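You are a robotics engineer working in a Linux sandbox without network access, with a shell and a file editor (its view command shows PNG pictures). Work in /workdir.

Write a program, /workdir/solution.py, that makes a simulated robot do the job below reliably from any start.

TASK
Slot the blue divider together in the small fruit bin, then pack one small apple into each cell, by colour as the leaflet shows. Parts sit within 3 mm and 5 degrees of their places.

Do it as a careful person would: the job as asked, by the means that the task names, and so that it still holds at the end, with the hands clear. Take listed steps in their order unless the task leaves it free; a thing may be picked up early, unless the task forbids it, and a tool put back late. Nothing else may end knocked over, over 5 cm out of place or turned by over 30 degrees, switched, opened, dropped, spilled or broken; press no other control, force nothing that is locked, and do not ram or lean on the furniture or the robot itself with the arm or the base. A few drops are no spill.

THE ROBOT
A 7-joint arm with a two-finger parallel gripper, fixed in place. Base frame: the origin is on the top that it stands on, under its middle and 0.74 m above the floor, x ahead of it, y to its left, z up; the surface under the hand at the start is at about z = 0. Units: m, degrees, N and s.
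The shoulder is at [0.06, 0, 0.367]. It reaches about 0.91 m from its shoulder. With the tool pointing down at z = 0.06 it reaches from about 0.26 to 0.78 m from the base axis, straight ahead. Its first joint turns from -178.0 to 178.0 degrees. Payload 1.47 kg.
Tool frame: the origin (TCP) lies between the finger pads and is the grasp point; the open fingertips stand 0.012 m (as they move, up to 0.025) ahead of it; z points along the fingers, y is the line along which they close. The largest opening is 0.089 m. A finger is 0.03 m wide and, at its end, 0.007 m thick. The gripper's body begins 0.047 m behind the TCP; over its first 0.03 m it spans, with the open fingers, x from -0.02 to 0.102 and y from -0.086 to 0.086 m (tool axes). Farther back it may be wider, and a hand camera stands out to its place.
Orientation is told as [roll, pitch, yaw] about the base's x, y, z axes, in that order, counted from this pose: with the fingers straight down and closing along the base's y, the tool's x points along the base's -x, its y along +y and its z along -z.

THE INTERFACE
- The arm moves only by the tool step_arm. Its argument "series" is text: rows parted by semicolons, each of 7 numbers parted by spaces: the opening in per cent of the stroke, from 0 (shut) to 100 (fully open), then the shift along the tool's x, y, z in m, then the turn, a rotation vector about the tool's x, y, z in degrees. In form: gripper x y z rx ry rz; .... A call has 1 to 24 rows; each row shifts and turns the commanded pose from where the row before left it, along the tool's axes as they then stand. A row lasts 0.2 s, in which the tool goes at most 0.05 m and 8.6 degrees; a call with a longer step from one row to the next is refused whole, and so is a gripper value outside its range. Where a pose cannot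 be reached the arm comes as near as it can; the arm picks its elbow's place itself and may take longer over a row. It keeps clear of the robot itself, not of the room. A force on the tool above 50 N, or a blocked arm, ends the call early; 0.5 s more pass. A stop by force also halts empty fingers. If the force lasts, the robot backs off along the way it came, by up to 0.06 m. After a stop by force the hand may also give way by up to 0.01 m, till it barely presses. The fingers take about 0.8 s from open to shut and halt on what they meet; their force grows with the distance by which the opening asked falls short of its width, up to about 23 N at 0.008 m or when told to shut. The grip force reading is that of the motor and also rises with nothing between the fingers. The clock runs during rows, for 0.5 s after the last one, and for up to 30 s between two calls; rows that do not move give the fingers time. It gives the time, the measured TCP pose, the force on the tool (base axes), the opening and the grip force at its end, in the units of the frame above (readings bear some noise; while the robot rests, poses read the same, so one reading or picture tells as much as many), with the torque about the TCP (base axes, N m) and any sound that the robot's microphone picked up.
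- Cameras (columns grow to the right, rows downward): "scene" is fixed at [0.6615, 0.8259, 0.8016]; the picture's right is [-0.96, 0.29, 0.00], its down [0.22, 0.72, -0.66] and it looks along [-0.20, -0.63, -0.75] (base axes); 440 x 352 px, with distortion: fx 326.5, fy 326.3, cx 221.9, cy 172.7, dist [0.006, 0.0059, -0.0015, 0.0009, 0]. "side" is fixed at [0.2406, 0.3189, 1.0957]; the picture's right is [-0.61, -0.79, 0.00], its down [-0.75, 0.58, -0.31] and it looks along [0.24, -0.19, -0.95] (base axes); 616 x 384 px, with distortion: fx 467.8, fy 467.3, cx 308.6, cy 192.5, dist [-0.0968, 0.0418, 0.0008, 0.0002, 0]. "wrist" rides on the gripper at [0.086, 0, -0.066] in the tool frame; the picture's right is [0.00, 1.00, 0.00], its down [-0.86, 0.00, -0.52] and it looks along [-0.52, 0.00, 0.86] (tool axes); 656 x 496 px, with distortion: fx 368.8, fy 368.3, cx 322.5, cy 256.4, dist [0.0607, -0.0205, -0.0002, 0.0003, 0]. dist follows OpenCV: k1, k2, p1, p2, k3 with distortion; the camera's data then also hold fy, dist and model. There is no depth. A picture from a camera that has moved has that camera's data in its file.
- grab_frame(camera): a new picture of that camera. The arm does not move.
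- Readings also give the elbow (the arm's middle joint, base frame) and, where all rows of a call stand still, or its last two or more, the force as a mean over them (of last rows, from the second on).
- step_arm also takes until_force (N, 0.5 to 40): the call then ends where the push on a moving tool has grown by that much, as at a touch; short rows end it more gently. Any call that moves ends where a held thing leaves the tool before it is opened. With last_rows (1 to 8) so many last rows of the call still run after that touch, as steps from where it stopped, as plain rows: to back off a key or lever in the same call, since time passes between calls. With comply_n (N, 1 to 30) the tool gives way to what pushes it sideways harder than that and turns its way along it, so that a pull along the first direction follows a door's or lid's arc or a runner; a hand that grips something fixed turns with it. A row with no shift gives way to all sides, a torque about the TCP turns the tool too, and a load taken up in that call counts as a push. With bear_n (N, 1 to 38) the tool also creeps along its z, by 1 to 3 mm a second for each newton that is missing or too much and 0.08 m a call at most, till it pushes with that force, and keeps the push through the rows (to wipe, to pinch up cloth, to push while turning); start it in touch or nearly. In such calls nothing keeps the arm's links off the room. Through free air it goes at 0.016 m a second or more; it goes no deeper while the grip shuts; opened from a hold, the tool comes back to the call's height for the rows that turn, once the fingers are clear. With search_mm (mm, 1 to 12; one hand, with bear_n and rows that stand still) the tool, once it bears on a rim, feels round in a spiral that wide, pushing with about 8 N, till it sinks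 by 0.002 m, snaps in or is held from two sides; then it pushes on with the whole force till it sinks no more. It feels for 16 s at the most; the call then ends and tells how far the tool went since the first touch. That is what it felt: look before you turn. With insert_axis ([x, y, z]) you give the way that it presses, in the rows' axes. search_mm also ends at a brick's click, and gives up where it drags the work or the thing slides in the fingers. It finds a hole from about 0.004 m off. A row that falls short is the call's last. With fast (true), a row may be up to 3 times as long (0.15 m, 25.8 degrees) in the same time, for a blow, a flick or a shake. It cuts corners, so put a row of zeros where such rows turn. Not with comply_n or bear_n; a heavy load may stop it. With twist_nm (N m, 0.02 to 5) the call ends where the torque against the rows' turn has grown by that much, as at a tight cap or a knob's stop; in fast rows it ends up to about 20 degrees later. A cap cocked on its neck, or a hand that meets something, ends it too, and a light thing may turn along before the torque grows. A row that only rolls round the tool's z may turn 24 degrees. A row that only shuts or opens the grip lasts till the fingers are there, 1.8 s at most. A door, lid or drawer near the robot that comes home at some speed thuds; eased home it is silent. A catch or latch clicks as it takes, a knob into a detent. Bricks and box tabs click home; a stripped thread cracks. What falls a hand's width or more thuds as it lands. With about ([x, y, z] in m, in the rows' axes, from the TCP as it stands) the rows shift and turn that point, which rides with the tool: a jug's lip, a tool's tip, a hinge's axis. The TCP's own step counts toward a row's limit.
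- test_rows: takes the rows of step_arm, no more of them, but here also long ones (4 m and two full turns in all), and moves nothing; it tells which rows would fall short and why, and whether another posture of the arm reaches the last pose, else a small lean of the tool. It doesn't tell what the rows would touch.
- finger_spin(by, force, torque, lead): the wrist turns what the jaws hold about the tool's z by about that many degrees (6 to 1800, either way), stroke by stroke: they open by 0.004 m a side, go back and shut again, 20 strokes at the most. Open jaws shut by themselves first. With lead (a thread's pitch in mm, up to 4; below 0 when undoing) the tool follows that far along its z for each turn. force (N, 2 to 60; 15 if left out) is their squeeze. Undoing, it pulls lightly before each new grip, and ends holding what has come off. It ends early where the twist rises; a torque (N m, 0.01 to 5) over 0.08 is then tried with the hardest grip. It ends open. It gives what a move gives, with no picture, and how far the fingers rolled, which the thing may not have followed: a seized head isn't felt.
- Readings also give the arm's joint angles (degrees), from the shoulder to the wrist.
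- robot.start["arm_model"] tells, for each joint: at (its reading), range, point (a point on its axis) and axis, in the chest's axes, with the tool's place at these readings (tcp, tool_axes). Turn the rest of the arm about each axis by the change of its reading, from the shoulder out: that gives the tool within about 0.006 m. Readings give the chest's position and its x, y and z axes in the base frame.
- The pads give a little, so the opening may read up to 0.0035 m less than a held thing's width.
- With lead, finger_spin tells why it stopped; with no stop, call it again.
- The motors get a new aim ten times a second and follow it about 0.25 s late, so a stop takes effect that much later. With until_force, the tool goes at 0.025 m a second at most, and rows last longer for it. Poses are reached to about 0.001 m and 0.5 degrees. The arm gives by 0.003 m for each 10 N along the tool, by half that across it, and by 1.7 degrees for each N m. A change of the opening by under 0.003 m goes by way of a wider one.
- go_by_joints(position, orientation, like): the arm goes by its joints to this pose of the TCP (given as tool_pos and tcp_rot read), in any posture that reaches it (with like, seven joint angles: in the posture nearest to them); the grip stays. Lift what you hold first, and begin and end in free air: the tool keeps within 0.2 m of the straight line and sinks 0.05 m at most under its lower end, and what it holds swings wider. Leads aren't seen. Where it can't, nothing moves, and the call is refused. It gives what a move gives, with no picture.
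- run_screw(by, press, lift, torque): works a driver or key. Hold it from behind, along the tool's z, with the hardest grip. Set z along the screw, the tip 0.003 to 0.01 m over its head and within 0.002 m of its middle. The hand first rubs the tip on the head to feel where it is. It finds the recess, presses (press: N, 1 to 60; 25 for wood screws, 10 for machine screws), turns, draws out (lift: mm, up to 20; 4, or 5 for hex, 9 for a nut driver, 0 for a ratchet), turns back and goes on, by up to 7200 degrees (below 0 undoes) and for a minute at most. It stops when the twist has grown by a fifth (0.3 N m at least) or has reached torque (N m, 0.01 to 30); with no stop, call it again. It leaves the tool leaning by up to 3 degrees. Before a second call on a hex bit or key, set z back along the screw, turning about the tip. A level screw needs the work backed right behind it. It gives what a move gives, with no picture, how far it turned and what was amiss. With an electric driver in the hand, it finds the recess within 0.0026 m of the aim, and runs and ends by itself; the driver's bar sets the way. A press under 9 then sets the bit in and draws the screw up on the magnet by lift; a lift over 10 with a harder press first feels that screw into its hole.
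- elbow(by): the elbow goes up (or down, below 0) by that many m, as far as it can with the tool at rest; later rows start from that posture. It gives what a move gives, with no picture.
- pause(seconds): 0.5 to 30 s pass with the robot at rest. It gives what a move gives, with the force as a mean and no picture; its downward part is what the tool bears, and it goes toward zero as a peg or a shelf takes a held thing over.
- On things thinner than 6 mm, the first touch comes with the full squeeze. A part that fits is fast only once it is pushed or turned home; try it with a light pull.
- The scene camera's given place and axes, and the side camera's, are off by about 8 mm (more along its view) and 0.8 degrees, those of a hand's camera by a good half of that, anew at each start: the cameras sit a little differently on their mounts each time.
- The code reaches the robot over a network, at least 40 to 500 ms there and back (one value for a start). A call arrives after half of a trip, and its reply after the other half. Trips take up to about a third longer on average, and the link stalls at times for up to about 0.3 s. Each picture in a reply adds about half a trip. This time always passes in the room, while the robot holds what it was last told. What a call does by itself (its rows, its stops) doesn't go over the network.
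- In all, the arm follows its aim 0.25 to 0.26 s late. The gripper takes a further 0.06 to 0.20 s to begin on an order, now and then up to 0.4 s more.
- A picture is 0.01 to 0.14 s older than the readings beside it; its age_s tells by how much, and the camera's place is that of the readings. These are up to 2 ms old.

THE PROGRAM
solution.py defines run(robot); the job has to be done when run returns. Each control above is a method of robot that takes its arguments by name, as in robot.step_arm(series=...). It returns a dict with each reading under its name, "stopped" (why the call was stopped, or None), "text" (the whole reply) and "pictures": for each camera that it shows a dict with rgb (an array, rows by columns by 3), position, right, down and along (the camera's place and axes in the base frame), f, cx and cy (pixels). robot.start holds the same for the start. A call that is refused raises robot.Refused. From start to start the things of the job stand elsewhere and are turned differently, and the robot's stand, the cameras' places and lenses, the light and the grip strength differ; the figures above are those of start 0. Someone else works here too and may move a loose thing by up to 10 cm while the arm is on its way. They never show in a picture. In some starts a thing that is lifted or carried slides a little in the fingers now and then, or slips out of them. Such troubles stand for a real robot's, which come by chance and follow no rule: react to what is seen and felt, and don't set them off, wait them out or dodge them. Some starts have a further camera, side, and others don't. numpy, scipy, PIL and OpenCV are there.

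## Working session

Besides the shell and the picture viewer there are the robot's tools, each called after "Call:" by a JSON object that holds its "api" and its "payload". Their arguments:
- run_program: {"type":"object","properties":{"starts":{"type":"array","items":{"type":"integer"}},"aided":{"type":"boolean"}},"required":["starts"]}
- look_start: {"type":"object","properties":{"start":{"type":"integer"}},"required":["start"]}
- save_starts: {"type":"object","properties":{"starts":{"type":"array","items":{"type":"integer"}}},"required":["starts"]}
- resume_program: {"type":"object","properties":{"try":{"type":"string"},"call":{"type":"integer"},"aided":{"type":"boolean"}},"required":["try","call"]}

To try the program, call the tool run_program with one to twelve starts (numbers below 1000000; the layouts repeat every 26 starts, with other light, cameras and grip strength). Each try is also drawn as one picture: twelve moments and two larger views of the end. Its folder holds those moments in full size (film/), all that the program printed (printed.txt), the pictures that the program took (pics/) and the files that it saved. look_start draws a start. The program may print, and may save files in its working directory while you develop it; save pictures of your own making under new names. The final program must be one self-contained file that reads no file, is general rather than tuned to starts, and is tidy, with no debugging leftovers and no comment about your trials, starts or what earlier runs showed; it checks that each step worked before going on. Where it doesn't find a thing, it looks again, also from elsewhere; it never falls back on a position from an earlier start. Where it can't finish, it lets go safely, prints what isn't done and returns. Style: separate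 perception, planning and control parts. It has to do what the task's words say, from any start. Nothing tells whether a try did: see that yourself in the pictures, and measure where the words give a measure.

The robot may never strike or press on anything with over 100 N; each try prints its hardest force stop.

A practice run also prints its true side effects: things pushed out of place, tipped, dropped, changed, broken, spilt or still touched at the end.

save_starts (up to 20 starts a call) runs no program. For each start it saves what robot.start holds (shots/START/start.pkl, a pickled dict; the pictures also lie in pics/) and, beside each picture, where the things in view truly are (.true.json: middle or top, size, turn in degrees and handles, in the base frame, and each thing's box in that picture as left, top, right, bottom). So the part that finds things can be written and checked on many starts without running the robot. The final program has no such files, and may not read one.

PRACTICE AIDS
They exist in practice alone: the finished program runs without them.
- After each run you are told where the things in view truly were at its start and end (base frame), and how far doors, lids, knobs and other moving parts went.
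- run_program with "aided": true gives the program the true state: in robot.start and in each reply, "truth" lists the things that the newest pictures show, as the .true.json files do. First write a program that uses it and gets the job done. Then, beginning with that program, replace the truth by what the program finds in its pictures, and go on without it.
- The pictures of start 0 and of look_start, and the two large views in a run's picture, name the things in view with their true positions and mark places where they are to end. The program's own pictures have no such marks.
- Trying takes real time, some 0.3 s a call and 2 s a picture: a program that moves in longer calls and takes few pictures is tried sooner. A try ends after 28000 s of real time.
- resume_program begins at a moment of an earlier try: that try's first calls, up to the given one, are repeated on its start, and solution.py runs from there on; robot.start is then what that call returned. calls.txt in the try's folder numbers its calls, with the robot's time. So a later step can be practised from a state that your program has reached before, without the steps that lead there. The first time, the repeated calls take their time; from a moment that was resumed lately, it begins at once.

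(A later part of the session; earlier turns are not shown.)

View /tmp/m.png

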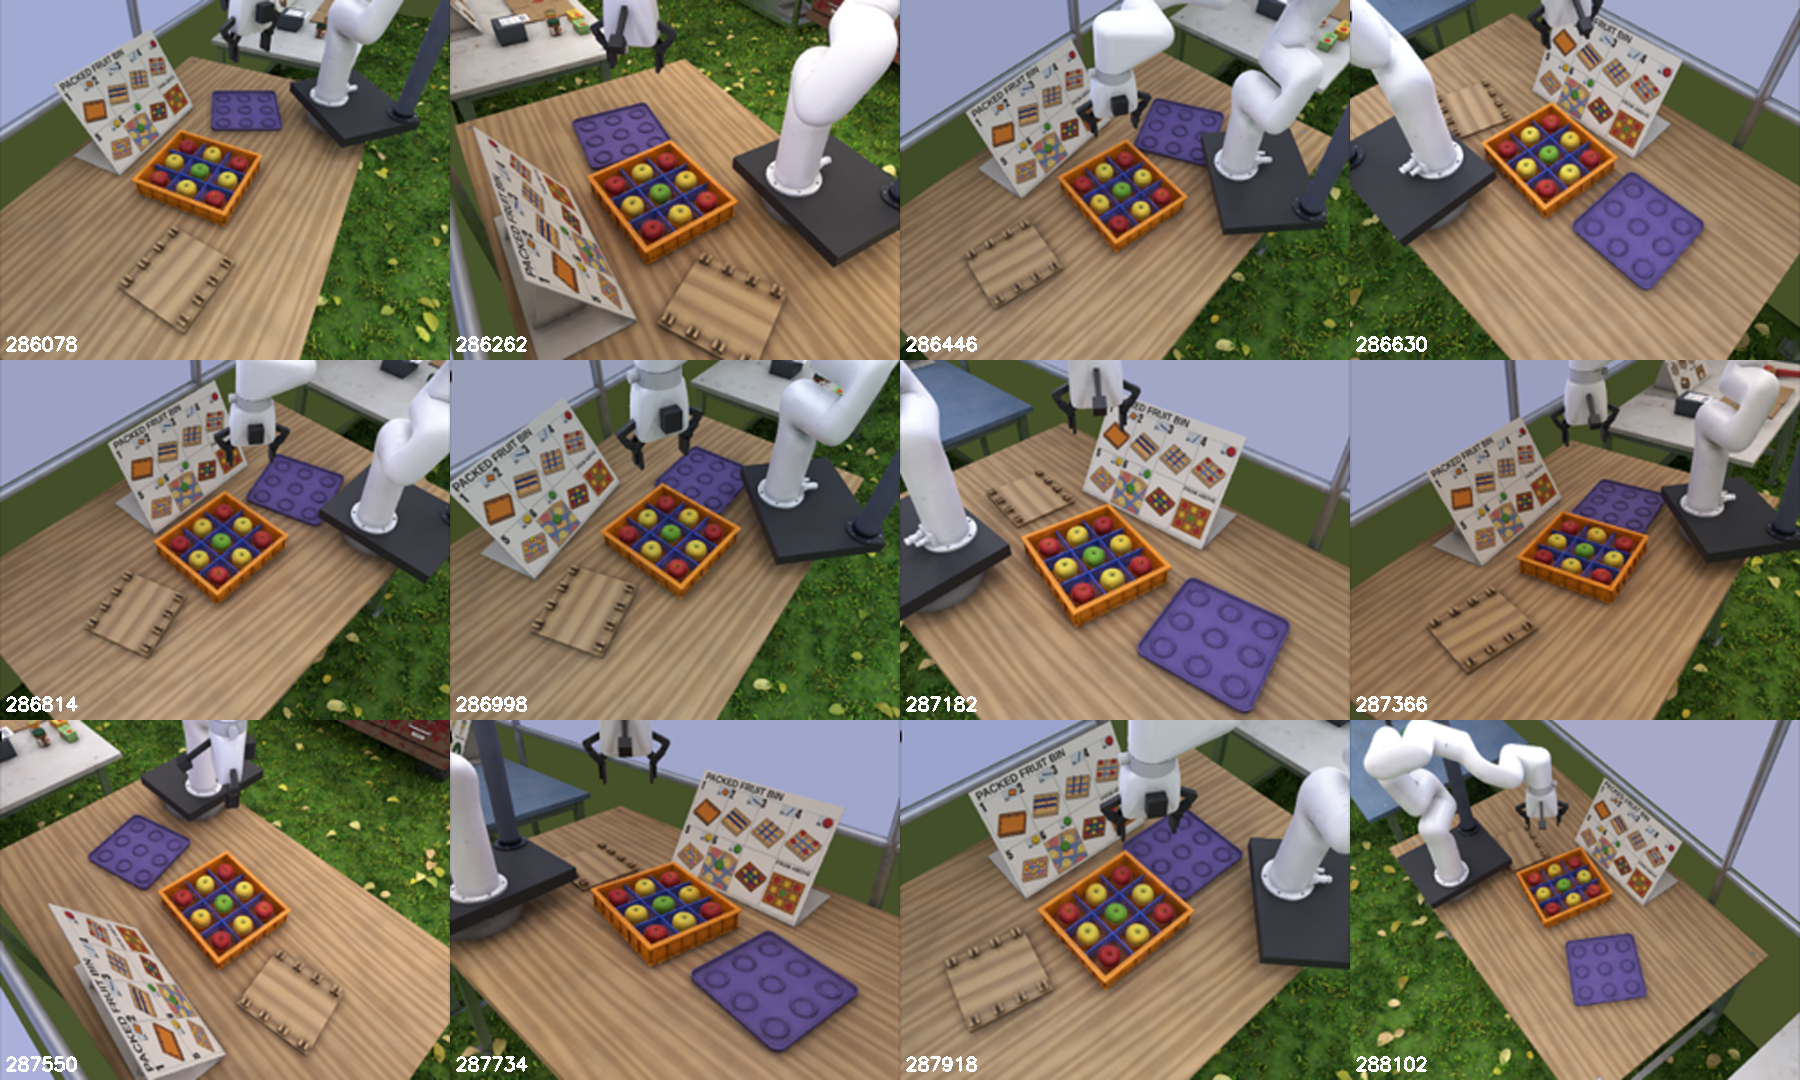

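View /workdir/runs/056_start286998/film.png

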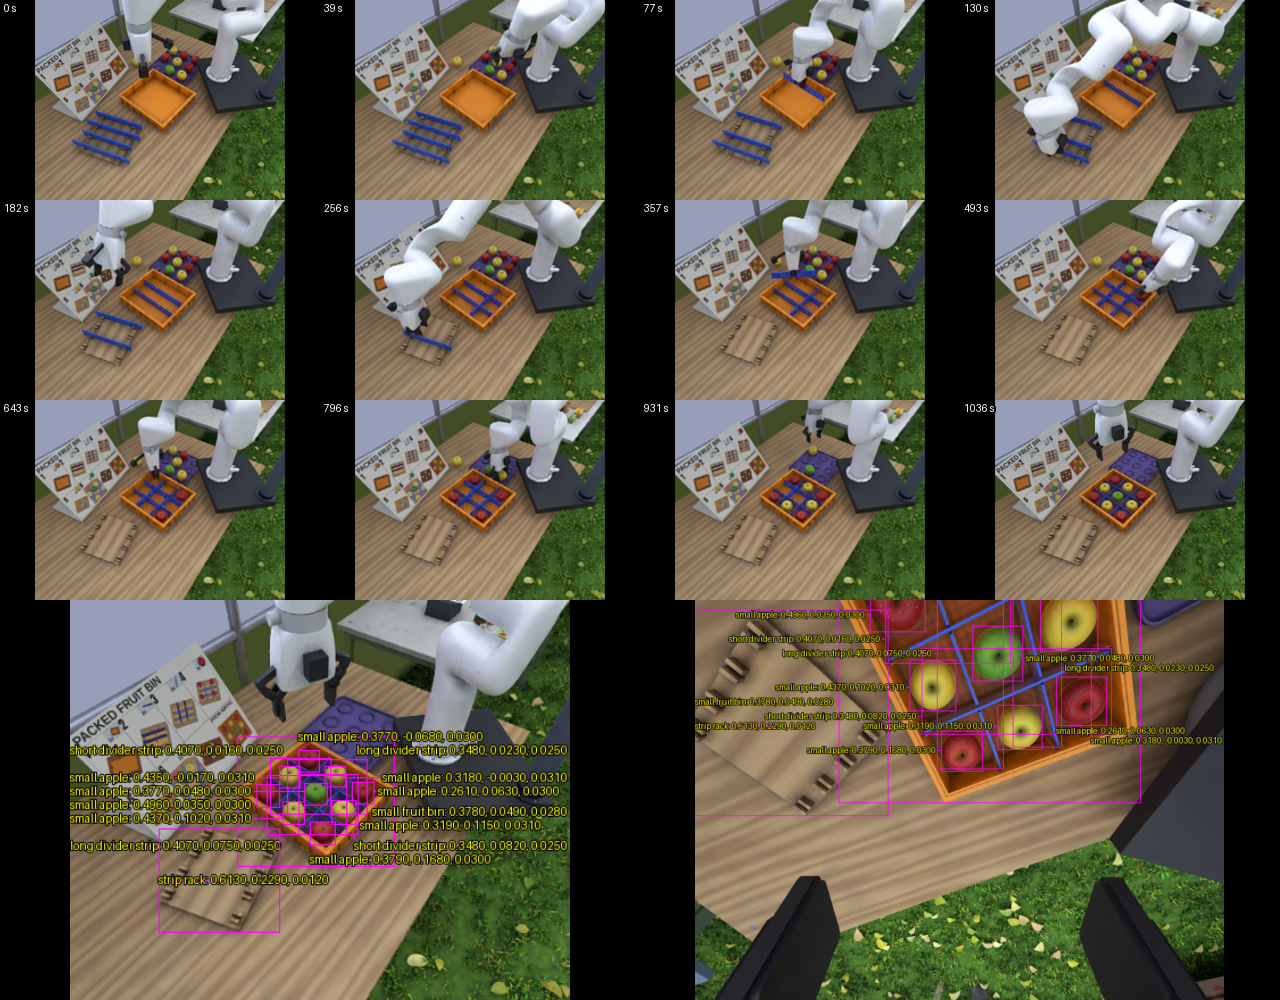

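```bash
cd /workdir && md5sum solution.py final_v3.py && wc -l solution.py && ls runs | tail -3 && cat dev/score.py && cat dev/ends.py && python3 -c "
print([312000+26*7*k+(2*k+1) for k in range(12)], [(312000+26*7*k+(2*k+1))%26 for k in range(12)])"
```

```text
854e7d6a8158f628e9c3c08325a1641a  solution.py
854e7d6a8158f628e9c3c08325a1641a  final_v3.py
2402 solution.py
056_start287734
056_start287918
056_start288102
"""stdin lines: start | bin x y yaw | strips x y z yaw ... | apples x y z ..."""
import sys; sys.path.insert(0,'/workdir')
from lib import *
for l in sys.stdin:
    if not l.strip(): continue
    n,b,s,a=l.split('|'); b=np.array(b.split(),float); s=np.array(s.split(),float).reshape(-1,3); a=np.array(a.split(),float).reshape(-1,2)
    best=None
    for dy in np.linspace(-0.5,0.5,11):
        B=upright(b[0],b[1],0,b[2]+dy)
        se=[1000*min(level_distance(B.local([*p[:2],0]),t.pose.p) for t in SLOTS) for p in s]
        ye=[abs((p[2]-b[2]+45)%90-45) for p in s]
        ae=[1000*min(level_distance(B.local([*p,0]),cell_middle(c)) for c in CELLS) for p in a]
        cs={cell_at(B.local([*p,0])) for p in a}
        if abs(dy)<1e-6: print(n,'strips',np.round(se,1),'yaw',max(ye),'cells',len(cs),'apples',np.round(ae,1))
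import cv2,glob,sys,numpy as np
t=[]
for f in sorted(glob.glob('/workdir/runs/%s_*/film.png'%sys.argv[1])):
    im=cv2.resize(cv2.imread(f)[400:600,995:1245],None,fx=1.8,fy=1.8,interpolation=cv2.INTER_CUBIC)
    cv2.putText(im,f.split('start')[1][:6],(5,350),0,0.6,(255,255,255),2); t.append(im)
t+=[t[0]*0]*(-len(t)%4)
cv2.imwrite('/tmp/m.png',np.vstack([np.hstack(t[i:i+4]) for i in range(0,len(t),4)]))
[312001, 312185, 312369, 312553, 312737, 312921, 313105, 313289, 313473, 313657, 313841, 314025] [1, 3, 5, 7, 9, 11, 13, 15, 17, 19, 21, 23]
```

Call:
{"api": "run_program", "payload": {"starts": [312001,312185,312369,312553,312737,312921,313105,313289,313473,313657,313841,314025]}}

```text
start 312001: the program ran to its end; ended at 703 s after 429 calls; force stops 0; side effects: none; picture: runs/057_start312001/film.png
truly, at the start (base frame, m): small fruit bin middle [0.416, -0.265, 0.028], turned -22.0 degrees; long divider strip middle [0.821, -0.338, 0.03], turned -74.0 degrees; short divider strip middle [0.769, -0.353, 0.03], turned -74.0 degrees; long divider strip middle [0.717, -0.368, 0.03], turned -74.0 degrees; short divider strip middle [0.665, -0.383, 0.03], turned -74.0 degrees; small apple middle [0.117, -0.292, 0.03], turned 3.0 degrees; small apple middle [0.037, -0.298, 0.029], turned 70.0 degrees; small apple middle [-0.041, -0.303, 0.029], turned 137.0 degrees; small apple middle [0.123, -0.372, 0.029], turned -156.0 degrees; small apple middle [0.043, -0.376, 0.03], turned -89.0 degrees; small apple middle [-0.038, -0.381, 0.029], turned -22.0 degrees; small apple middle [0.127, -0.452, 0.03], turned 45.0 degrees; small apple middle [0.047, -0.458, 0.029], turned 112.0 degrees; small apple middle [-0.032, -0.462, 0.03], turned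 179.0 degrees; apple tray middle [0.043, -0.377, 0.007], turned -177.0 degrees
truly, at the end (base frame, m): small fruit bin middle [0.416, -0.265, 0.028], turned -22.0 degrees; long divider strip middle [0.402, -0.301, 0.025], turned -22.0 degrees; short divider strip middle [0.376, -0.248, 0.025], turned -112.0 degrees; long divider strip middle [0.43, -0.229, 0.025], turned -22.0 degrees; short divider strip middle [0.457, -0.281, 0.025], turned -112.0 degrees; small apple middle [0.498, -0.298, 0.031], turned -64.0 degrees; small apple middle [0.527, -0.226, 0.03], turned 119.0 degrees; small apple middle [0.364, -0.157, 0.03], turned -85.0 degrees; small apple middle [0.416, -0.265, 0.03], turned -163.0 degrees; small apple middle [0.387, -0.336, 0.031], turned -111.0 degrees; small apple middle [0.304, -0.304, 0.03], turned 17.0 degrees; small apple middle [0.444, -0.191, 0.031], turned 54.0 degrees; small apple middle [0.468, -0.371, 0.03], turned 95.0 degrees; small apple middle [0.334, -0.232, 0.031], turned -158.0 degrees
The divider is in and the apples are packed.

start 312185: the program ran to its end; ended at 794 s after 430 calls; force stops 0; side effects: none; picture: runs/057_start312185/film.png
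truly, at the start (base frame, m): small fruit bin middle [0.383, -0.275, 0.028], turned 179.0 degrees; long divider strip middle [0.757, -0.124, 0.03], turned -68.0 degrees; short divider strip middle [0.707, -0.144, 0.03], turned -68.0 degrees; long divider strip middle [0.657, -0.164, 0.03], turned -68.0 degrees; short divider strip middle [0.607, -0.185, 0.03], turned -68.0 degrees; small apple middle [0.112, -0.209, 0.03], turned 6.0 degrees; small apple middle [0.032, -0.219, 0.029], turned 73.0 degrees; small apple middle [-0.047, -0.228, 0.029], turned 140.0 degrees; small apple middle [0.121, -0.288, 0.029], turned -153.0 degrees; small apple middle [0.042, -0.297, 0.03], turned -86.0 degrees; small apple middle [-0.039, -0.306, 0.029], turned -19.0 degrees; small apple middle [0.129, -0.368, 0.03], turned 48.0 degrees; small apple middle [0.05, -0.378, 0.029], turned 115.0 degrees; small apple middle [-0.029, -0.386, 0.03], turned -178.0 degrees; packing leaflet middle [0.331, -0.564, 0.133], turned -179.0 degrees; apple tray middle [0.041, -0.297, 0.007], turned -174.0 degrees
truly, at the end (base frame, m): small fruit bin middle [0.384, -0.275, 0.028], turned 179.0 degrees; long divider strip middle [0.384, -0.314, 0.025], turned -1.0 degrees; short divider strip middle [0.34, -0.274, 0.025], turned -91.0 degrees; long divider strip middle [0.385, -0.235, 0.025], turned -1.0 degrees; short divider strip middle [0.428, -0.275, 0.025], turned -91.0 degrees; small apple middle [0.385, -0.196, 0.031], turned 46.0 degrees; small apple middle [0.472, -0.356, 0.03], turned 157.0 degrees; small apple middle [0.298, -0.195, 0.03], turned -155.0 degrees; small apple middle [0.383, -0.275, 0.03], turned -139.0 degrees; small apple middle [0.383, -0.352, 0.031], turned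 -87.0 degrees; small apple middle [0.293, -0.352, 0.03], turned 41.0 degrees; small apple middle [0.471, -0.277, 0.031], turned 72.0 degrees; small apple middle [0.474, -0.198, 0.03], turned 124.0 degrees; small apple middle [0.296, -0.273, 0.031], turned -124.0 degrees; packing leaflet middle [0.331, -0.564, 0.133], turned -179.0 degrees
The divider is in and the apples are packed.

start 312369: the program ran to its end; ended at 754 s after 459 calls; force stops 0; side effects: none; picture: runs/057_start312369/film.png
truly, at the start (base frame, m): small fruit bin middle [0.444, -0.044, 0.028], turned -60.0 degrees; long divider strip middle [0.235, 0.299, 0.03], turned 44.0 degrees; short divider strip middle [0.273, 0.26, 0.03], turned 44.0 degrees; long divider strip middle [0.31, 0.221, 0.03], turned 44.0 degrees; short divider strip middle [0.348, 0.182, 0.03], turned 44.0 degrees; small apple middle [0.592, -0.244, 0.03], turned 118.0 degrees; small apple middle [0.63, -0.315, 0.029], turned -175.0 degrees; small apple middle [0.668, -0.384, 0.029], turned -108.0 degrees; small apple middle [0.662, -0.206, 0.029], turned -41.0 degrees; small apple middle [0.7, -0.277, 0.03], turned 26.0 degrees; small apple middle [0.737, -0.348, 0.029], turned 93.0 degrees; small apple middle [0.734, -0.169, 0.03], turned 160.0 degrees; small apple middle [0.772, -0.239, 0.029], turned -133.0 degrees; small apple middle [0.808, -0.31, 0.03], turned -66.0 degrees; apple tray middle [0.7, -0.277, 0.007], turned -62.0 degrees; packing leaflet middle [0.694, 0.145, 0.133], turned -44.0 degrees
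truly, at the end (base frame, m): small fruit bin middle [0.444, -0.044, 0.028], turned -60.0 degrees; long divider strip middle [0.478, -0.024, 0.025], turned -60.0 degrees; short divider strip middle [0.423, -0.006, 0.025], turned 30.0 degrees; long divider strip middle [0.41, -0.064, 0.025], turned -60.0 degrees; short divider strip middle [0.466, -0.083, 0.025], turned 30.0 degrees; small apple middle [0.4, 0.032, 0.031], turned 133.0 degrees; small apple middle [0.333, -0.006, 0.03], turned -81.0 degrees; small apple middle [0.421, -0.159, 0.03], turned -85.0 degrees; small apple middle [0.444, -0.045, 0.03], turned -26.0 degrees; small apple middle [0.513, -0.006, 0.031], turned 47.0 degrees; small apple middle [0.558, -0.082, 0.03], turned -166.0 degrees; small apple middle [0.377, -0.084, 0.031], turned 160.0 degrees; small apple middle [0.47, 0.071, 0.03], turned -118.0 degrees; small apple middle [0.489, -0.12, 0.031], turned -15.0 degrees; packing leaflet middle [0.694, 0.145, 0.133], turned -44.0 degrees
The divider is in and the apples are packed.

start 312553: the program ran to its end; ended at 813 s after 433 calls; force stops 0; side effects: none; picture: runs/057_start312553/film.png
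truly, at the start (base frame, m): small fruit bin middle [0.362, 0.278, 0.028], turned -178.0 degrees; long divider strip middle [-0.027, 0.355, 0.03], turned 63.0 degrees; short divider strip middle [0.021, 0.33, 0.03], turned 63.0 degrees; long divider strip middle [0.069, 0.306, 0.03], turned 63.0 degrees; short divider strip middle [0.117, 0.281, 0.03], turned 63.0 degrees; small apple middle [0.581, 0.186, 0.03], turned -179.0 degrees; small apple middle [0.661, 0.188, 0.029], turned -112.0 degrees; small apple middle [0.74, 0.19, 0.029], turned -45.0 degrees; small apple middle [0.579, 0.267, 0.029], turned 22.0 degrees; small apple middle [0.659, 0.267, 0.03], turned 89.0 degrees; small apple middle [0.74, 0.268, 0.029], turned 156.0 degrees; small apple middle [0.579, 0.347, 0.03], turned -137.0 degrees; small apple middle [0.659, 0.349, 0.029], turned -70.0 degrees; small apple middle [0.738, 0.349, 0.03], turned -3.0 degrees; strip rack middle [0.045, 0.318, 0.012], turned -27.0 degrees; packing leaflet middle [0.365, 0.607, 0.133], turned -1.0 degrees
truly, at the end (base frame, m): small fruit bin middle [0.362, 0.278, 0.028], turned -178.0 degrees; long divider strip middle [0.361, 0.317, 0.025], turned 2.0 degrees; short divider strip middle [0.407, 0.279, 0.025], turned 92.0 degrees; long divider strip middle [0.363, 0.239, 0.025], turned 2.0 degrees; short divider strip middle [0.318, 0.277, 0.025], turned 92.0 degrees; small apple middle [0.365, 0.2, 0.031], turned -158.0 degrees; small apple middle [0.273, 0.354, 0.03], turned -92.0 degrees; small apple middle [0.447, 0.361, 0.03], turned 12.0 degrees; small apple middle [0.361, 0.278, 0.03], turned 68.0 degrees; small apple middle [0.36, 0.355, 0.031], turned 131.0 degrees; small apple middle [0.454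, 0.202, 0.03], turned -177.0 degrees; small apple middle [0.274, 0.276, 0.031], turned -131.0 degrees; small apple middle [0.277, 0.198, 0.03], turned -43.0 degrees; small apple middle [0.451, 0.28, 0.031], turned 28.0 degrees
The divider is in and the apples are packed.

start 312737: the program ran to its end; ended at 849 s after 511 calls; force stops 0; side effects: none; picture: runs/057_start312737/film.png
truly, at the start (base frame, m): small fruit bin middle [0.451, -0.032, 0.028], turned -137.0 degrees; long divider strip middle [0.199, 0.266, 0.03], turned 43.0 degrees; short divider strip middle [0.236, 0.227, 0.03], turned 43.0 degrees; long divider strip middle [0.273, 0.187, 0.03], turned 43.0 degrees; short divider strip middle [0.31, 0.148, 0.03], turned 43.0 degrees; small apple middle [0.517, -0.315, 0.03], turned 121.0 degrees; small apple middle [0.56, -0.384, 0.029], turned -172.0 degrees; small apple middle [0.6, -0.451, 0.029], turned -105.0 degrees; small apple middle [0.585, -0.273, 0.029], turned -38.0 degrees; small apple middle [0.627, -0.342, 0.03], turned 29.0 degrees; small apple middle [0.668, -0.412, 0.029], turned 96.0 degrees; small apple middle [0.655, -0.233, 0.03], turned 163.0 degrees; small apple middle [0.697, -0.301, 0.029], turned -130.0 degrees; small apple middle [0.737, -0.369, 0.03], turned -63.0 degrees
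truly, at the end (base frame, m): small fruit bin middle [0.451, -0.033, 0.028], turned -137.0 degrees; long divider strip middle [0.478, -0.061, 0.025], turned 43.0 degrees; short divider strip middle [0.484, -0.004, 0.025], turned -47.0 degrees; long divider strip middle [0.425, -0.005, 0.025], turned 43.0 degrees; short divider strip middle [0.419, -0.063, 0.025], turned -47.0 degrees; small apple middle [0.399, 0.024, 0.031], turned 144.0 degrees; small apple middle [0.571, -0.03, 0.03], turned -154.0 degrees; small apple middle [0.44, -0.151, 0.03], turned -77.0 degrees; small apple middle [0.45, -0.033, 0.03], turned -20.0 degrees; small apple middle [0.504, -0.092, 0.031], turned 57.0 degrees; small apple middle [0.333, -0.037, 0.03], turned 114.0 degrees; small apple middle [0.515, 0.027, 0.031], turned 89.0 degrees; small apple middle [0.463, 0.085, 0.03], turned -112.0 degrees; small apple middle [0.387, -0.094, 0.031], turned -45.0 degrees; packing leaflet middle [0.695, 0.134, 0.133], turned -53.0 degrees; strip rack middle [0.259, 0.202, 0.012], turned -47.0 degrees
Looking again, because the arm stopped: stopped in row 9: the held thing left the tool; the commanded pose is now the measured one.
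The divider is in and the apples are packed.

start 312921: the program ran to its end; ended at 891 s after 543 calls; force stops 0; side effects: none; picture: runs/057_start312921/film.png
truly, at the start (base frame, m): small fruit bin middle [0.357, 0.285, 0.028], turned 6.0 degrees; long divider strip middle [-0.042, 0.303, 0.03], turned 86.0 degrees; short divider strip middle [0.012, 0.3, 0.03], turned 86.0 degrees; long divider strip middle [0.066, 0.296, 0.03], turned 86.0 degrees; short divider strip middle [0.12, 0.293, 0.03], turned 86.0 degrees; small apple middle [0.591, 0.138, 0.03], turned -175.0 degrees; small apple middle [0.671, 0.145, 0.029], turned -108.0 degrees; small apple middle [0.75, 0.152, 0.029], turned -41.0 degrees; small apple middle [0.584, 0.217, 0.029], turned 26.0 degrees; small apple middle [0.664, 0.224, 0.03], turned 93.0 degrees; small apple middle [0.744, 0.23, 0.029], turned 160.0 degrees; small apple middle [0.578, 0.297, 0.03], turned -133.0 degrees; small apple middle [0.658, 0.305, 0.029], turned -66.0 degrees; small apple middle [0.737, 0.311, 0.03], turned 1.0 degrees; packing leaflet middle [0.36, 0.566, 0.133], turned -1.0 degrees; apple tray middle [0.664, 0.224, 0.007], turned 5.0 degrees
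truly, at the end (base frame, m): small fruit bin middle [0.357, 0.285, 0.028], turned 6.0 degrees; long divider strip middle [0.353, 0.324, 0.025], turned 6.0 degrees; short divider strip middle [0.401, 0.289, 0.025], turned 96.0 degrees; long divider strip middle [0.361, 0.247, 0.025], turned 6.0 degrees; short divider strip middle [0.313, 0.281, 0.025], turned 96.0 degrees; small apple middle [0.366, 0.206, 0.031], turned 114.0 degrees; small apple middle [0.261, 0.355, 0.03], turned -100.0 degrees; small apple middle [0.437, 0.374, 0.03], turned 5.0 degrees; small apple middle [0.359, 0.285, 0.03], turned 77.0 degrees; small apple middle [0.35, 0.362, 0.031], turned 139.0 degrees; small apple middle [0.454, 0.215, 0.03], turned -169.0 degrees; small apple middle [0.27, 0.276, 0.031], turned -174.0 degrees; small apple middle [0.277, 0.2, 0.03], turned -34.0 degrees; small apple middle [0.445, 0.294, 0.031], turned 31.0 degrees; packing leaflet middle [0.36, 0.566, 0.133], turned -1.0 degrees
Looking again, because the arm stopped: stopped in row 13: the held thing left the tool; the commanded pose is now the measured one.
The divider is in and the apples are packed.

start 313105: the program ran to its end; ended at 794 s after 464 calls; force stops 0; side effects: none; picture: runs/057_start313105/film.png
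truly, at the start (base frame, m): small fruit bin middle [0.389, -0.234, 0.028], turned 179.0 degrees; long divider strip middle [0.753, -0.133, 0.03], turned -83.0 degrees; short divider strip middle [0.699, -0.14, 0.03], turned -83.0 degrees; long divider strip middle [0.646, -0.146, 0.03], turned -83.0 degrees; short divider strip middle [0.592, -0.153, 0.03], turned -83.0 degrees; small apple middle [0.078, -0.172, 0.03], turned 10.0 degrees; small apple middle [-0.001, -0.188, 0.029], turned 77.0 degrees; small apple middle [-0.078, -0.202, 0.029], turned 144.0 degrees; small apple middle [0.093, -0.251, 0.029], turned -149.0 degrees; small apple middle [0.014, -0.265, 0.03], turned -82.0 degrees; small apple middle [-0.065, -0.279, 0.029], turned -15.0 degrees; small apple middle [0.183, -0.378, 0.026], turned -119.0 degrees; small apple middle [0.028, -0.345, 0.029], turned 119.0 degrees; small apple middle [-0.05, -0.359, 0.03], turned -174.0 degrees; packing leaflet middle [0.333, -0.56, 0.133], turned 179.0 degrees; apple tray middle [0.014, -0.266, 0.007], turned -170.0 degrees
truly, at the end (base frame, m): small fruit bin middle [0.389, -0.234, 0.028], turned 179.0 degrees; long divider strip middle [0.388, -0.272, 0.025], turned -1.0 degrees; short divider strip middle [0.344, -0.233, 0.025], turned -91.0 degrees; long divider strip middle [0.39, -0.194, 0.025], turned -1.0 degrees; short divider strip middle [0.432, -0.234, 0.025], turned -91.0 degrees; small apple middle [0.391, -0.155, 0.031], turned 59.0 degrees; small apple middle [0.476, -0.315, 0.03], turned 131.0 degrees; small apple middle [0.299, -0.31, 0.03], turned -141.0 degrees; small apple middle [0.388, -0.233, 0.03], turned -136.0 degrees; small apple middle [0.387, -0.31, 0.031], turned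 -83.0 degrees; small apple middle [0.301, -0.154, 0.03], turned 59.0 degrees; small apple middle [0.478, -0.236, 0.031], turned -106.0 degrees; small apple middle [0.479, -0.159, 0.03], turned 108.0 degrees; small apple middle [0.3, -0.231, 0.031], turned 170.0 degrees
The divider is in and the apples are packed.

start 313289: the program ran to its end; ended at 818 s after 452 calls; force stops 0; side effects: none; picture: runs/057_start313289/film.png
truly, at the start (base frame, m): small fruit bin middle [0.584, 0.12, 0.028], turned -135.0 degrees; long divider strip middle [0.798, 0.409, 0.03], turned -36.0 degrees; short divider strip middle [0.767, 0.365, 0.03], turned -36.0 degrees; long divider strip middle [0.735, 0.321, 0.03], turned -36.0 degrees; short divider strip middle [0.704, 0.277, 0.03], turned -36.0 degrees; small apple middle [0.312, 0.054, 0.03], turned 54.0 degrees; small apple middle [0.265, -0.012, 0.029], turned 121.0 degrees; small apple middle [0.219, -0.076, 0.029], turned -172.0 degrees; small apple middle [0.377, 0.008, 0.029], turned -105.0 degrees; small apple middle [0.33, -0.057, 0.03], turned -38.0 degrees; small apple middle [0.282, -0.123, 0.029], turned 29.0 degrees; small apple middle [0.441, -0.041, 0.03], turned 96.0 degrees; small apple middle [0.395, -0.106, 0.029], turned 163.0 degrees; small apple middle [0.348, -0.169, 0.03], turned -130.0 degrees; apple tray middle [0.33, -0.058, 0.007], turned -126.0 degrees
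truly, at the end (base frame, m): small fruit bin middle [0.584, 0.12, 0.028], turned -135.0 degrees; long divider strip middle [0.611, 0.093, 0.025], turned 45.0 degrees; short divider strip middle [0.552, 0.09, 0.025], turned -45.0 degrees; long divider strip middle [0.556, 0.148, 0.025], turned 45.0 degrees; short divider strip middle [0.615, 0.151, 0.025], turned -45.0 degrees; small apple middle [0.528, 0.175, 0.031], turned 139.0 degrees; small apple middle [0.702, 0.126, 0.03], turned 122.0 degrees; small apple middle [0.575, 0.003, 0.03], turned 38.0 degrees; small apple middle [0.583, 0.121, 0.03], turned -115.0 degrees; small apple middle [0.639, 0.065, 0.031], turned -33.0 degrees; small apple middle [0.465, 0.114, 0.03], turned 29.0 degrees; small apple middle [0.647, 0.182, 0.031], turned 96.0 degrees; small apple middle [0.592, 0.238, 0.03], turned 162.0 degrees; small apple middle [0.521, 0.058, 0.031], turned -100.0 degrees; apple tray middle [0.33, -0.058, 0.007], turned -126.0 degrees
The divider is in and the apples are packed.

start 313473: the program ran to its end; ended at 930 s after 515 calls; force stops 0; side effects: none; picture: runs/057_start313473/film.png
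truly, at the start (base frame, m): small fruit bin middle [0.453, 0.008, 0.028], turned -47.0 degrees; long divider strip middle [0.243, 0.312, 0.03], turned 33.0 degrees; short divider strip middle [0.272, 0.267, 0.03], turned 33.0 degrees; long divider strip middle [0.301, 0.222, 0.03], turned 33.0 degrees; short divider strip middle [0.331, 0.176, 0.03], turned 33.0 degrees; small apple middle [0.568, -0.244, 0.03], turned 142.0 degrees; small apple middle [0.633, -0.293, 0.029], turned -151.0 degrees; small apple middle [0.695, -0.341, 0.029], turned -84.0 degrees; small apple middle [0.617, -0.18, 0.029], turned -17.0 degrees; small apple middle [0.68, -0.229, 0.03], turned 50.0 degrees; small apple middle [0.744, -0.279, 0.029], turned 117.0 degrees; small apple middle [0.666, -0.117, 0.03], turned -176.0 degrees; small apple middle [0.73, -0.165, 0.029], turned -109.0 degrees; small apple middle [0.793, -0.214, 0.03], turned -42.0 degrees
truly, at the end (base frame, m): small fruit bin middle [0.454, 0.008, 0.028], turned -47.0 degrees; long divider strip middle [0.482, 0.034, 0.025], turned -47.0 degrees; short divider strip middle [0.484, -0.024, 0.025], turned 43.0 degrees; long divider strip middle [0.425, -0.019, 0.025], turned -47.0 degrees; short divider strip middle [0.424, 0.04, 0.025], turned 43.0 degrees; small apple middle [0.396, -0.046, 0.031], turned 155.0 degrees; small apple middle [0.451, 0.125, 0.03], turned -152.0 degrees; small apple middle [0.571, -0.001, 0.03], turned -46.0 degrees; small apple middle [0.453, 0.006, 0.03], turned 52.0 degrees; small apple middle [0.511, 0.061, 0.031], turned 84.0 degrees; small apple middle [0.458, -0.111, 0.03], turned 136.0 degrees; small apple middle [0.393, 0.072, 0.031], turned -88.0 degrees; small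 apple middle [0.335, 0.021, 0.03], turned -89.0 degrees; small apple middle [0.515, -0.056, 0.031], turned -34.0 degrees; packing leaflet middle [0.706, 0.15, 0.133], turned -46.0 degrees
The divider is in and the apples are packed.

start 313657: the program ran to its end; ended at 769 s after 406 calls; force stops 0; side effects: none; picture: runs/057_start313657/film.png
truly, at the start (base frame, m): small fruit bin middle [0.415, -0.317, 0.028], turned 169.0 degrees; long divider strip middle [0.825, -0.245, 0.03], turned -106.0 degrees; short divider strip middle [0.773, -0.23, 0.03], turned -106.0 degrees; long divider strip middle [0.722, -0.216, 0.03], turned -106.0 degrees; short divider strip middle [0.67, -0.201, 0.03], turned -106.0 degrees; small apple middle [0.186, -0.284, 0.03], turned -1.0 degrees; small apple middle [0.105, -0.283, 0.029], turned 66.0 degrees; small apple middle [0.026, -0.282, 0.029], turned 133.0 degrees; small apple middle [0.185, -0.364, 0.029], turned -160.0 degrees; small apple middle [0.105, -0.362, 0.03], turned -93.0 degrees; small apple middle [0.024, -0.36, 0.029], turned -26.0 degrees; small apple middle [0.182, -0.444, 0.03], turned 41.0 degrees; small apple middle [0.103, -0.444, 0.029], turned 108.0 degrees; small apple middle [0.023, -0.441, 0.03], turned 175.0 degrees; apple tray middle [0.105, -0.363, 0.007], turned 179.0 degrees
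truly, at the end (base frame, m): small fruit bin middle [0.415, -0.317, 0.028], turned 169.0 degrees; long divider strip middle [0.409, -0.355, 0.025], turned -11.0 degrees; short divider strip middle [0.373, -0.308, 0.025], turned -101.0 degrees; long divider strip middle [0.423, -0.279, 0.025], turned -11.0 degrees; short divider strip middle [0.459, -0.325, 0.025], turned -101.0 degrees; small apple middle [0.502, -0.333, 0.031], turned -47.0 degrees; small apple middle [0.517, -0.257, 0.03], turned 65.0 degrees; small apple middle [0.342, -0.225, 0.03], turned 87.0 degrees; small apple middle [0.417, -0.317, 0.03], turned -165.0 degrees; small apple middle [0.401, -0.394, 0.031], turned -97.0 degrees; small apple middle [0.314, -0.378, 0.03], turned 29.0 degrees; small apple middle [0.431, -0.241, 0.031], turned 149.0 degrees; small apple middle [0.487, -0.411, 0.03], turned 98.0 degrees; small apple middle [0.329, -0.301, 0.031], turned 140.0 degrees
The divider is in and the apples are packed.

start 313841: the program ran to its end; ended at 785 s after 387 calls; force stops 0; side effects: none; picture: runs/057_start313841/film.png
truly, at the start (base frame, m): small fruit bin middle [0.504, 0.073, 0.028], turned -135.0 degrees; long divider strip middle [0.765, 0.339, 0.03], turned -25.0 degrees; short divider strip middle [0.742, 0.29, 0.03], turned -25.0 degrees; long divider strip middle [0.72, 0.241, 0.03], turned -25.0 degrees; short divider strip middle [0.697, 0.193, 0.03], turned -25.0 degrees; small apple middle [0.248, -0.08, 0.03], turned 63.0 degrees; small apple middle [0.212, -0.152, 0.029], turned 130.0 degrees; small apple middle [0.176, -0.222, 0.029], turned -163.0 degrees; small apple middle [0.319, -0.116, 0.029], turned -96.0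 degrees; small apple middle [0.282, -0.187, 0.03], turned -29.0 degrees; small apple middle [0.245, -0.259, 0.029], turned 38.0 degrees; small apple middle [0.459, -0.168, 0.026], turned -145.0 degrees; small apple middle [0.354, -0.225, 0.029], turned 172.0 degrees; small apple middle [0.317, -0.296, 0.03], turned -121.0 degrees; strip rack middle [0.731, 0.266, 0.012], turned -115.0 degrees
truly, at the end (base frame, m): small fruit bin middle [0.504, 0.073, 0.028], turned -135.0 degrees; long divider strip middle [0.531, 0.046, 0.025], turned 45.0 degrees; short divider strip middle [0.472, 0.042, 0.025], turned -45.0 degrees; long divider strip middle [0.476, 0.101, 0.025], turned 45.0 degrees; short divider strip middle [0.534, 0.104, 0.025], turned -45.0 degrees; small apple middle [0.448, 0.129, 0.031], turned 92.0 degrees; small apple middle [0.622, 0.081, 0.03], turned -180.0 degrees; small apple middle [0.498, -0.044, 0.03], turned -97.0 degrees; small apple middle [0.503, 0.073, 0.03], turned -87.0 degrees; small apple middle [0.559, 0.019, 0.031], turned -34.0 degrees; small apple middle [0.386, 0.066, 0.03], turned 88.0 degrees; small apple middle [0.566, 0.136, 0.031], turned -104.0 degrees; small apple middle [0.511, 0.191, 0.03], turned 162.0 degrees; small apple middle [0.441, 0.011, 0.031], turned -82.0 degrees
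The divider is in and the apples are packed.

start 314025: the program ran to its end; ended at 972 s after 570 calls; force stops 0; side effects: none; picture: runs/057_start314025/film.png
truly, at the start (base frame, m): small fruit bin middle [0.345, 0.069, 0.028], turned -91.0 degrees; long divider strip middle [0.226, 0.445, 0.03], turned 11.0 degrees; short divider strip middle [0.236, 0.392, 0.03], turned 11.0 degrees; long divider strip middle [0.247, 0.339, 0.03], turned 11.0 degrees; short divider strip middle [0.258, 0.286, 0.03], turned 11.0 degrees; small apple middle [0.16, -0.169, 0.03], turned 90.0 degrees; small apple middle [0.162, -0.25, 0.029], turned 157.0 degrees; small apple middle [0.163, -0.329, 0.029], turned -136.0 degrees; small apple middle [0.24, -0.168, 0.029], turned -69.0 degrees; small apple middle [0.24, -0.248, 0.03], turned -2.0 degrees; small apple middle [0.464, -0.459, 0.025], turned -29.0 degrees; small apple middle [0.32, -0.168, 0.03], turned 132.0 degrees; small apple middle [0.322, -0.248, 0.029], turned -161.0 degrees; small apple middle [0.322, -0.327, 0.03], turned -94.0 degrees; packing leaflet middle [0.595, 0.068, 0.133], turned -88.0 degrees
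truly, at the end (base frame, m): small fruit bin middle [0.345, 0.069, 0.028], turned -91.0 degrees; long divider strip middle [0.385, 0.069, 0.025], turned 90.0 degrees; short divider strip middle [0.346, 0.025, 0.025], turned -1.0 degrees; long divider strip middle [0.306, 0.069, 0.025], turned 90.0 degrees; short divider strip middle [0.345, 0.113, 0.025], turned -1.0 degrees; small apple middle [0.267, 0.069, 0.031], turned -176.0 degrees; small apple middle [0.426, 0.157, 0.03], turned -113.0 degrees; small apple middle [0.267, -0.017, 0.03], turned -91.0 degrees; small apple middle [0.345, 0.067, 0.03], turned 82.0 degrees; small apple middle [0.422, 0.068, 0.031], turned 97.0 degrees; small apple middle [0.423, -0.02, 0.03], turned 55.0 degrees; small apple middle [0.346, 0.156, 0.031], turned 127.0 degrees; small apple middle [0.269, 0.158, 0.03], turned -86.0 degrees; small apple middle [0.345, -0.019, 0.031], turned -77.0 degrees; packing leaflet middle [0.595, 0.068, 0.133], turned -88.0 degrees
The divider is in and the apples are packed.
```

```bash
cd /workdir && python3 dev/score.py <<'EOF'
312001|0.416 -0.265 -22|0.402 -0.301 -22 0.376 -0.248 -112 0.43 -0.229 -22 0.457 -0.281 -112|0.498 -0.298 0.527 -0.226 0.364 -0.157 0.416 -0.265 0.387 -0.336 0.304 -0.304 0.444 -0.191 0.468 -0.371 0.334 -0.232
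312185|0.384 -0.275 179|0.384 -0.314 -1 0.34 -0.274 -91 0.385 -0.235 -1 0.428 -0.275 -91|0.385 -0.196 0.472 -0.356 0.298 -0.195 0.383 -0.275 0.383 -0.352 0.293 -0.352 0.471 -0.277 0.474 -0.198 0.296 -0.273
312369|0.444 -0.044 -60|0.478 -0.024 -60 0.423 -0.006 30 0.41 -0.064 -60 0.466 -0.083 30|0.4 0.032 0.333 -0.006 0.421 -0.159 0.444 -0.045 0.513 -0.006 0.558 -0.082 0.377 -0.084 0.47 0.071 0.489 -0.12
312553|0.362 0.278 -178|0.361 0.317 2 0.407 0.279 92 0.363 0.239 2 0.318 0.277 92|0.365 0.2 0.273 0.354 0.447 0.361 0.361 0.278 0.36 0.355 0.454 0.202 0.274 0.276 0.277 0.198 0.451 0.28
312737|0.451 -0.033 -137|0.478 -0.061 43 0.484 -0.004 -47 0.425 -0.005 43 0.419 -0.063 -47|0.399 0.024 0.571 -0.03 0.44 -0.151 0.45 -0.033 0.504 -0.092 0.333 -0.037 0.515 0.027 0.463 0.085 0.387 -0.094
312921|0.357 0.285 6|0.353 0.324 6 0.401 0.289 96 0.361 0.247 6 0.313 0.281 96|0.366 0.206 0.261 0.355 0.437 0.374 0.359 0.285 0.35 0.362 0.454 0.215 0.27 0.276 0.277 0.2 0.445 0.294
313105|0.389 -0.234 179|0.388 -0.272 -1 0.344 -0.233 -91 0.39 -0.194 -1 0.432 -0.234 -91|0.391 -0.155 0.476 -0.315 0.299 -0.31 0.388 -0.233 0.387 -0.31 0.301 -0.154 0.478 -0.236 0.479 -0.159 0.3 -0.231
313289|0.584 0.12 -135|0.611 0.093 45 0.552 0.09 -45 0.556 0.148 45 0.615 0.151 -45|0.528 0.175 0.702 0.126 0.575 0.003 0.583 0.121 0.639 0.065 0.465 0.114 0.647 0.182 0.592 0.238 0.521 0.058
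313473|0.454 0.008 -47|0.482 0.034 -47 0.484 -0.024 43 0.425 -0.019 -47 0.424 0.04 43|0.396 -0.046 0.451 0.125 0.571 -0.001 0.453 0.006 0.511 0.061 0.458 -0.111 0.393 0.072 0.335 0.021 0.515 -0.056
313657|0.415 -0.317 169|0.409 -0.355 -11 0.373 -0.308 -101 0.423 -0.279 -11 0.459 -0.325 -101|0.502 -0.333 0.517 -0.257 0.342 -0.225 0.417 -0.317 0.401 -0.394 0.314 -0.378 0.431 -0.241 0.487 -0.411 0.329 -0.301
313841|0.504 0.073 -135|0.531 0.046 45 0.472 0.042 -45 0.476 0.101 45 0.534 0.104 -45|0.448 0.129 0.622 0.081 0.498 -0.044 0.503 0.073 0.559 0.019 0.386 0.066 0.566 0.136 0.511 0.191 0.441 0.011
314025|0.345 0.069 -90.5|0.385 0.069 90 0.346 0.025 -1 0.306 0.069 90 0.345 0.113 -1|0.267 0.069 0.426 0.157 0.267 -0.017 0.345 0.067 0.422 0.068 0.423 -0.02 0.346 0.156 0.269 0.158 0.345 -0.019
EOF
python3 dev/ends.py 057; ls runs/057_start313473 runs/057_start313473/film; for d in runs/057_*; do echo $d; cat $d/printed.txt; done
```

```text
312001 strips [0.6 0.9 0.6 0.5] yaw 0.0 cells 9 apples [0.1 0.7 2.3 0.  1.7 0.9 1.9 0.6 0.1]
312185 strips [0.7 0.2 1.1 0.8] yaw 0.0 cells 9 apples [0.7 1.5 1.  1.  1.4 1.3 1.5 0.3 0.6]
312369 strips [0.5 1.  0.5 0.9] yaw 0.0 cells 9 apples [0.6 1.3 1.  1.  1.6 2.  1.2 2.4 1. ]
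312553 strips [0.4 1.2 0.4 0.5] yaw 0.0 cells 9 apples [0.4 2.2 1.7 1.  1.5 1.2 1.1 1.6 1.3]
312737 strips [0.7 1.3 0.8 0.2] yaw 0.0 cells 9 apples [1.5 1.9 0.4 1.  1.7 1.1 0.7 0.9 1. ]
312921 strips [0.2 0.6 0.8 0.6] yaw 0.0 cells 9 apples [1.3 1.3 1.8 2.  1.5 1.6 0.9 2.2 0.3]
313105 strips [1.  1.  1.1 1.3] yaw 0.0 cells 9 apples [0.9 1.1 0.9 1.4 2.5 1.  0.8 1.9 1.6]
313289 strips [0.8 1.4 0.6 0.2] yaw 0.0 cells 9 apples [0.7 1.1 2.1 1.4 0.6 1.5 0.7 0.9 0.7]
313473 strips [0.8 0.2 0.6 0.2] yaw 0.0 cells 9 apples [0.8 1.1 2.3 2.2 0.6 1.4 1.  2.3 1. ]
313657 strips [1.5 1.3 0.6 0.9] yaw 0.0 cells 9 apples [0.9 0.3 2.2 2.  1.  1.2 1.4 0.3 1.2]
313841 strips [0.8 0.9 0.6 1.1] yaw 0.0 cells 9 apples [0.8 0.9 1.4 1.  1.5 0.1 0.7 0.1 0.7]
314025 strips [1.1 1.4 0.3 0.4] yaw 0.5 cells 9 apples [0.8 1.9 2.1 2.  1.4 0.4 1.4 1.6 0.9]
runs/057_start313473:
calls.txt
film
film.png
pics
printed.txt
solution.py

runs/057_start313473/film:
00_0s.png
01_33s.png
02_75s.png
03_113s.png
04_160s.png
05_224s.png
06_311s.png
07_432s.png
08_596s.png
09_699s.png
10_822s.png
11_930s.png
runs/057_start312001
The divider is in and the apples are packed.
runs/057_start312185
The divider is in and the apples are packed.
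runs/057_start312369
The divider is in and the apples are packed.
runs/057_start312553
The divider is in and the apples are packed.
runs/057_start312737
Looking again, because the arm stopped: stopped in row 9: the held thing left the tool; the commanded pose is now the measured one.
The divider is in and the apples are packed.
runs/057_start312921
Looking again, because the arm stopped: stopped in row 13: the held thing left the tool; the commanded pose is now the measured one.
The divider is in and the apples are packed.
runs/057_start313105
The divider is in and the apples are packed.
runs/057_start313289
The divider is in and the apples are packed.
runs/057_start313473
The divider is in and the apples are packed.
runs/057_start313657
The divider is in and the apples are packed.
runs/057_start313841
The divider is in and the apples are packed.
runs/057_start314025
The divider is in and the apples are packed.
```

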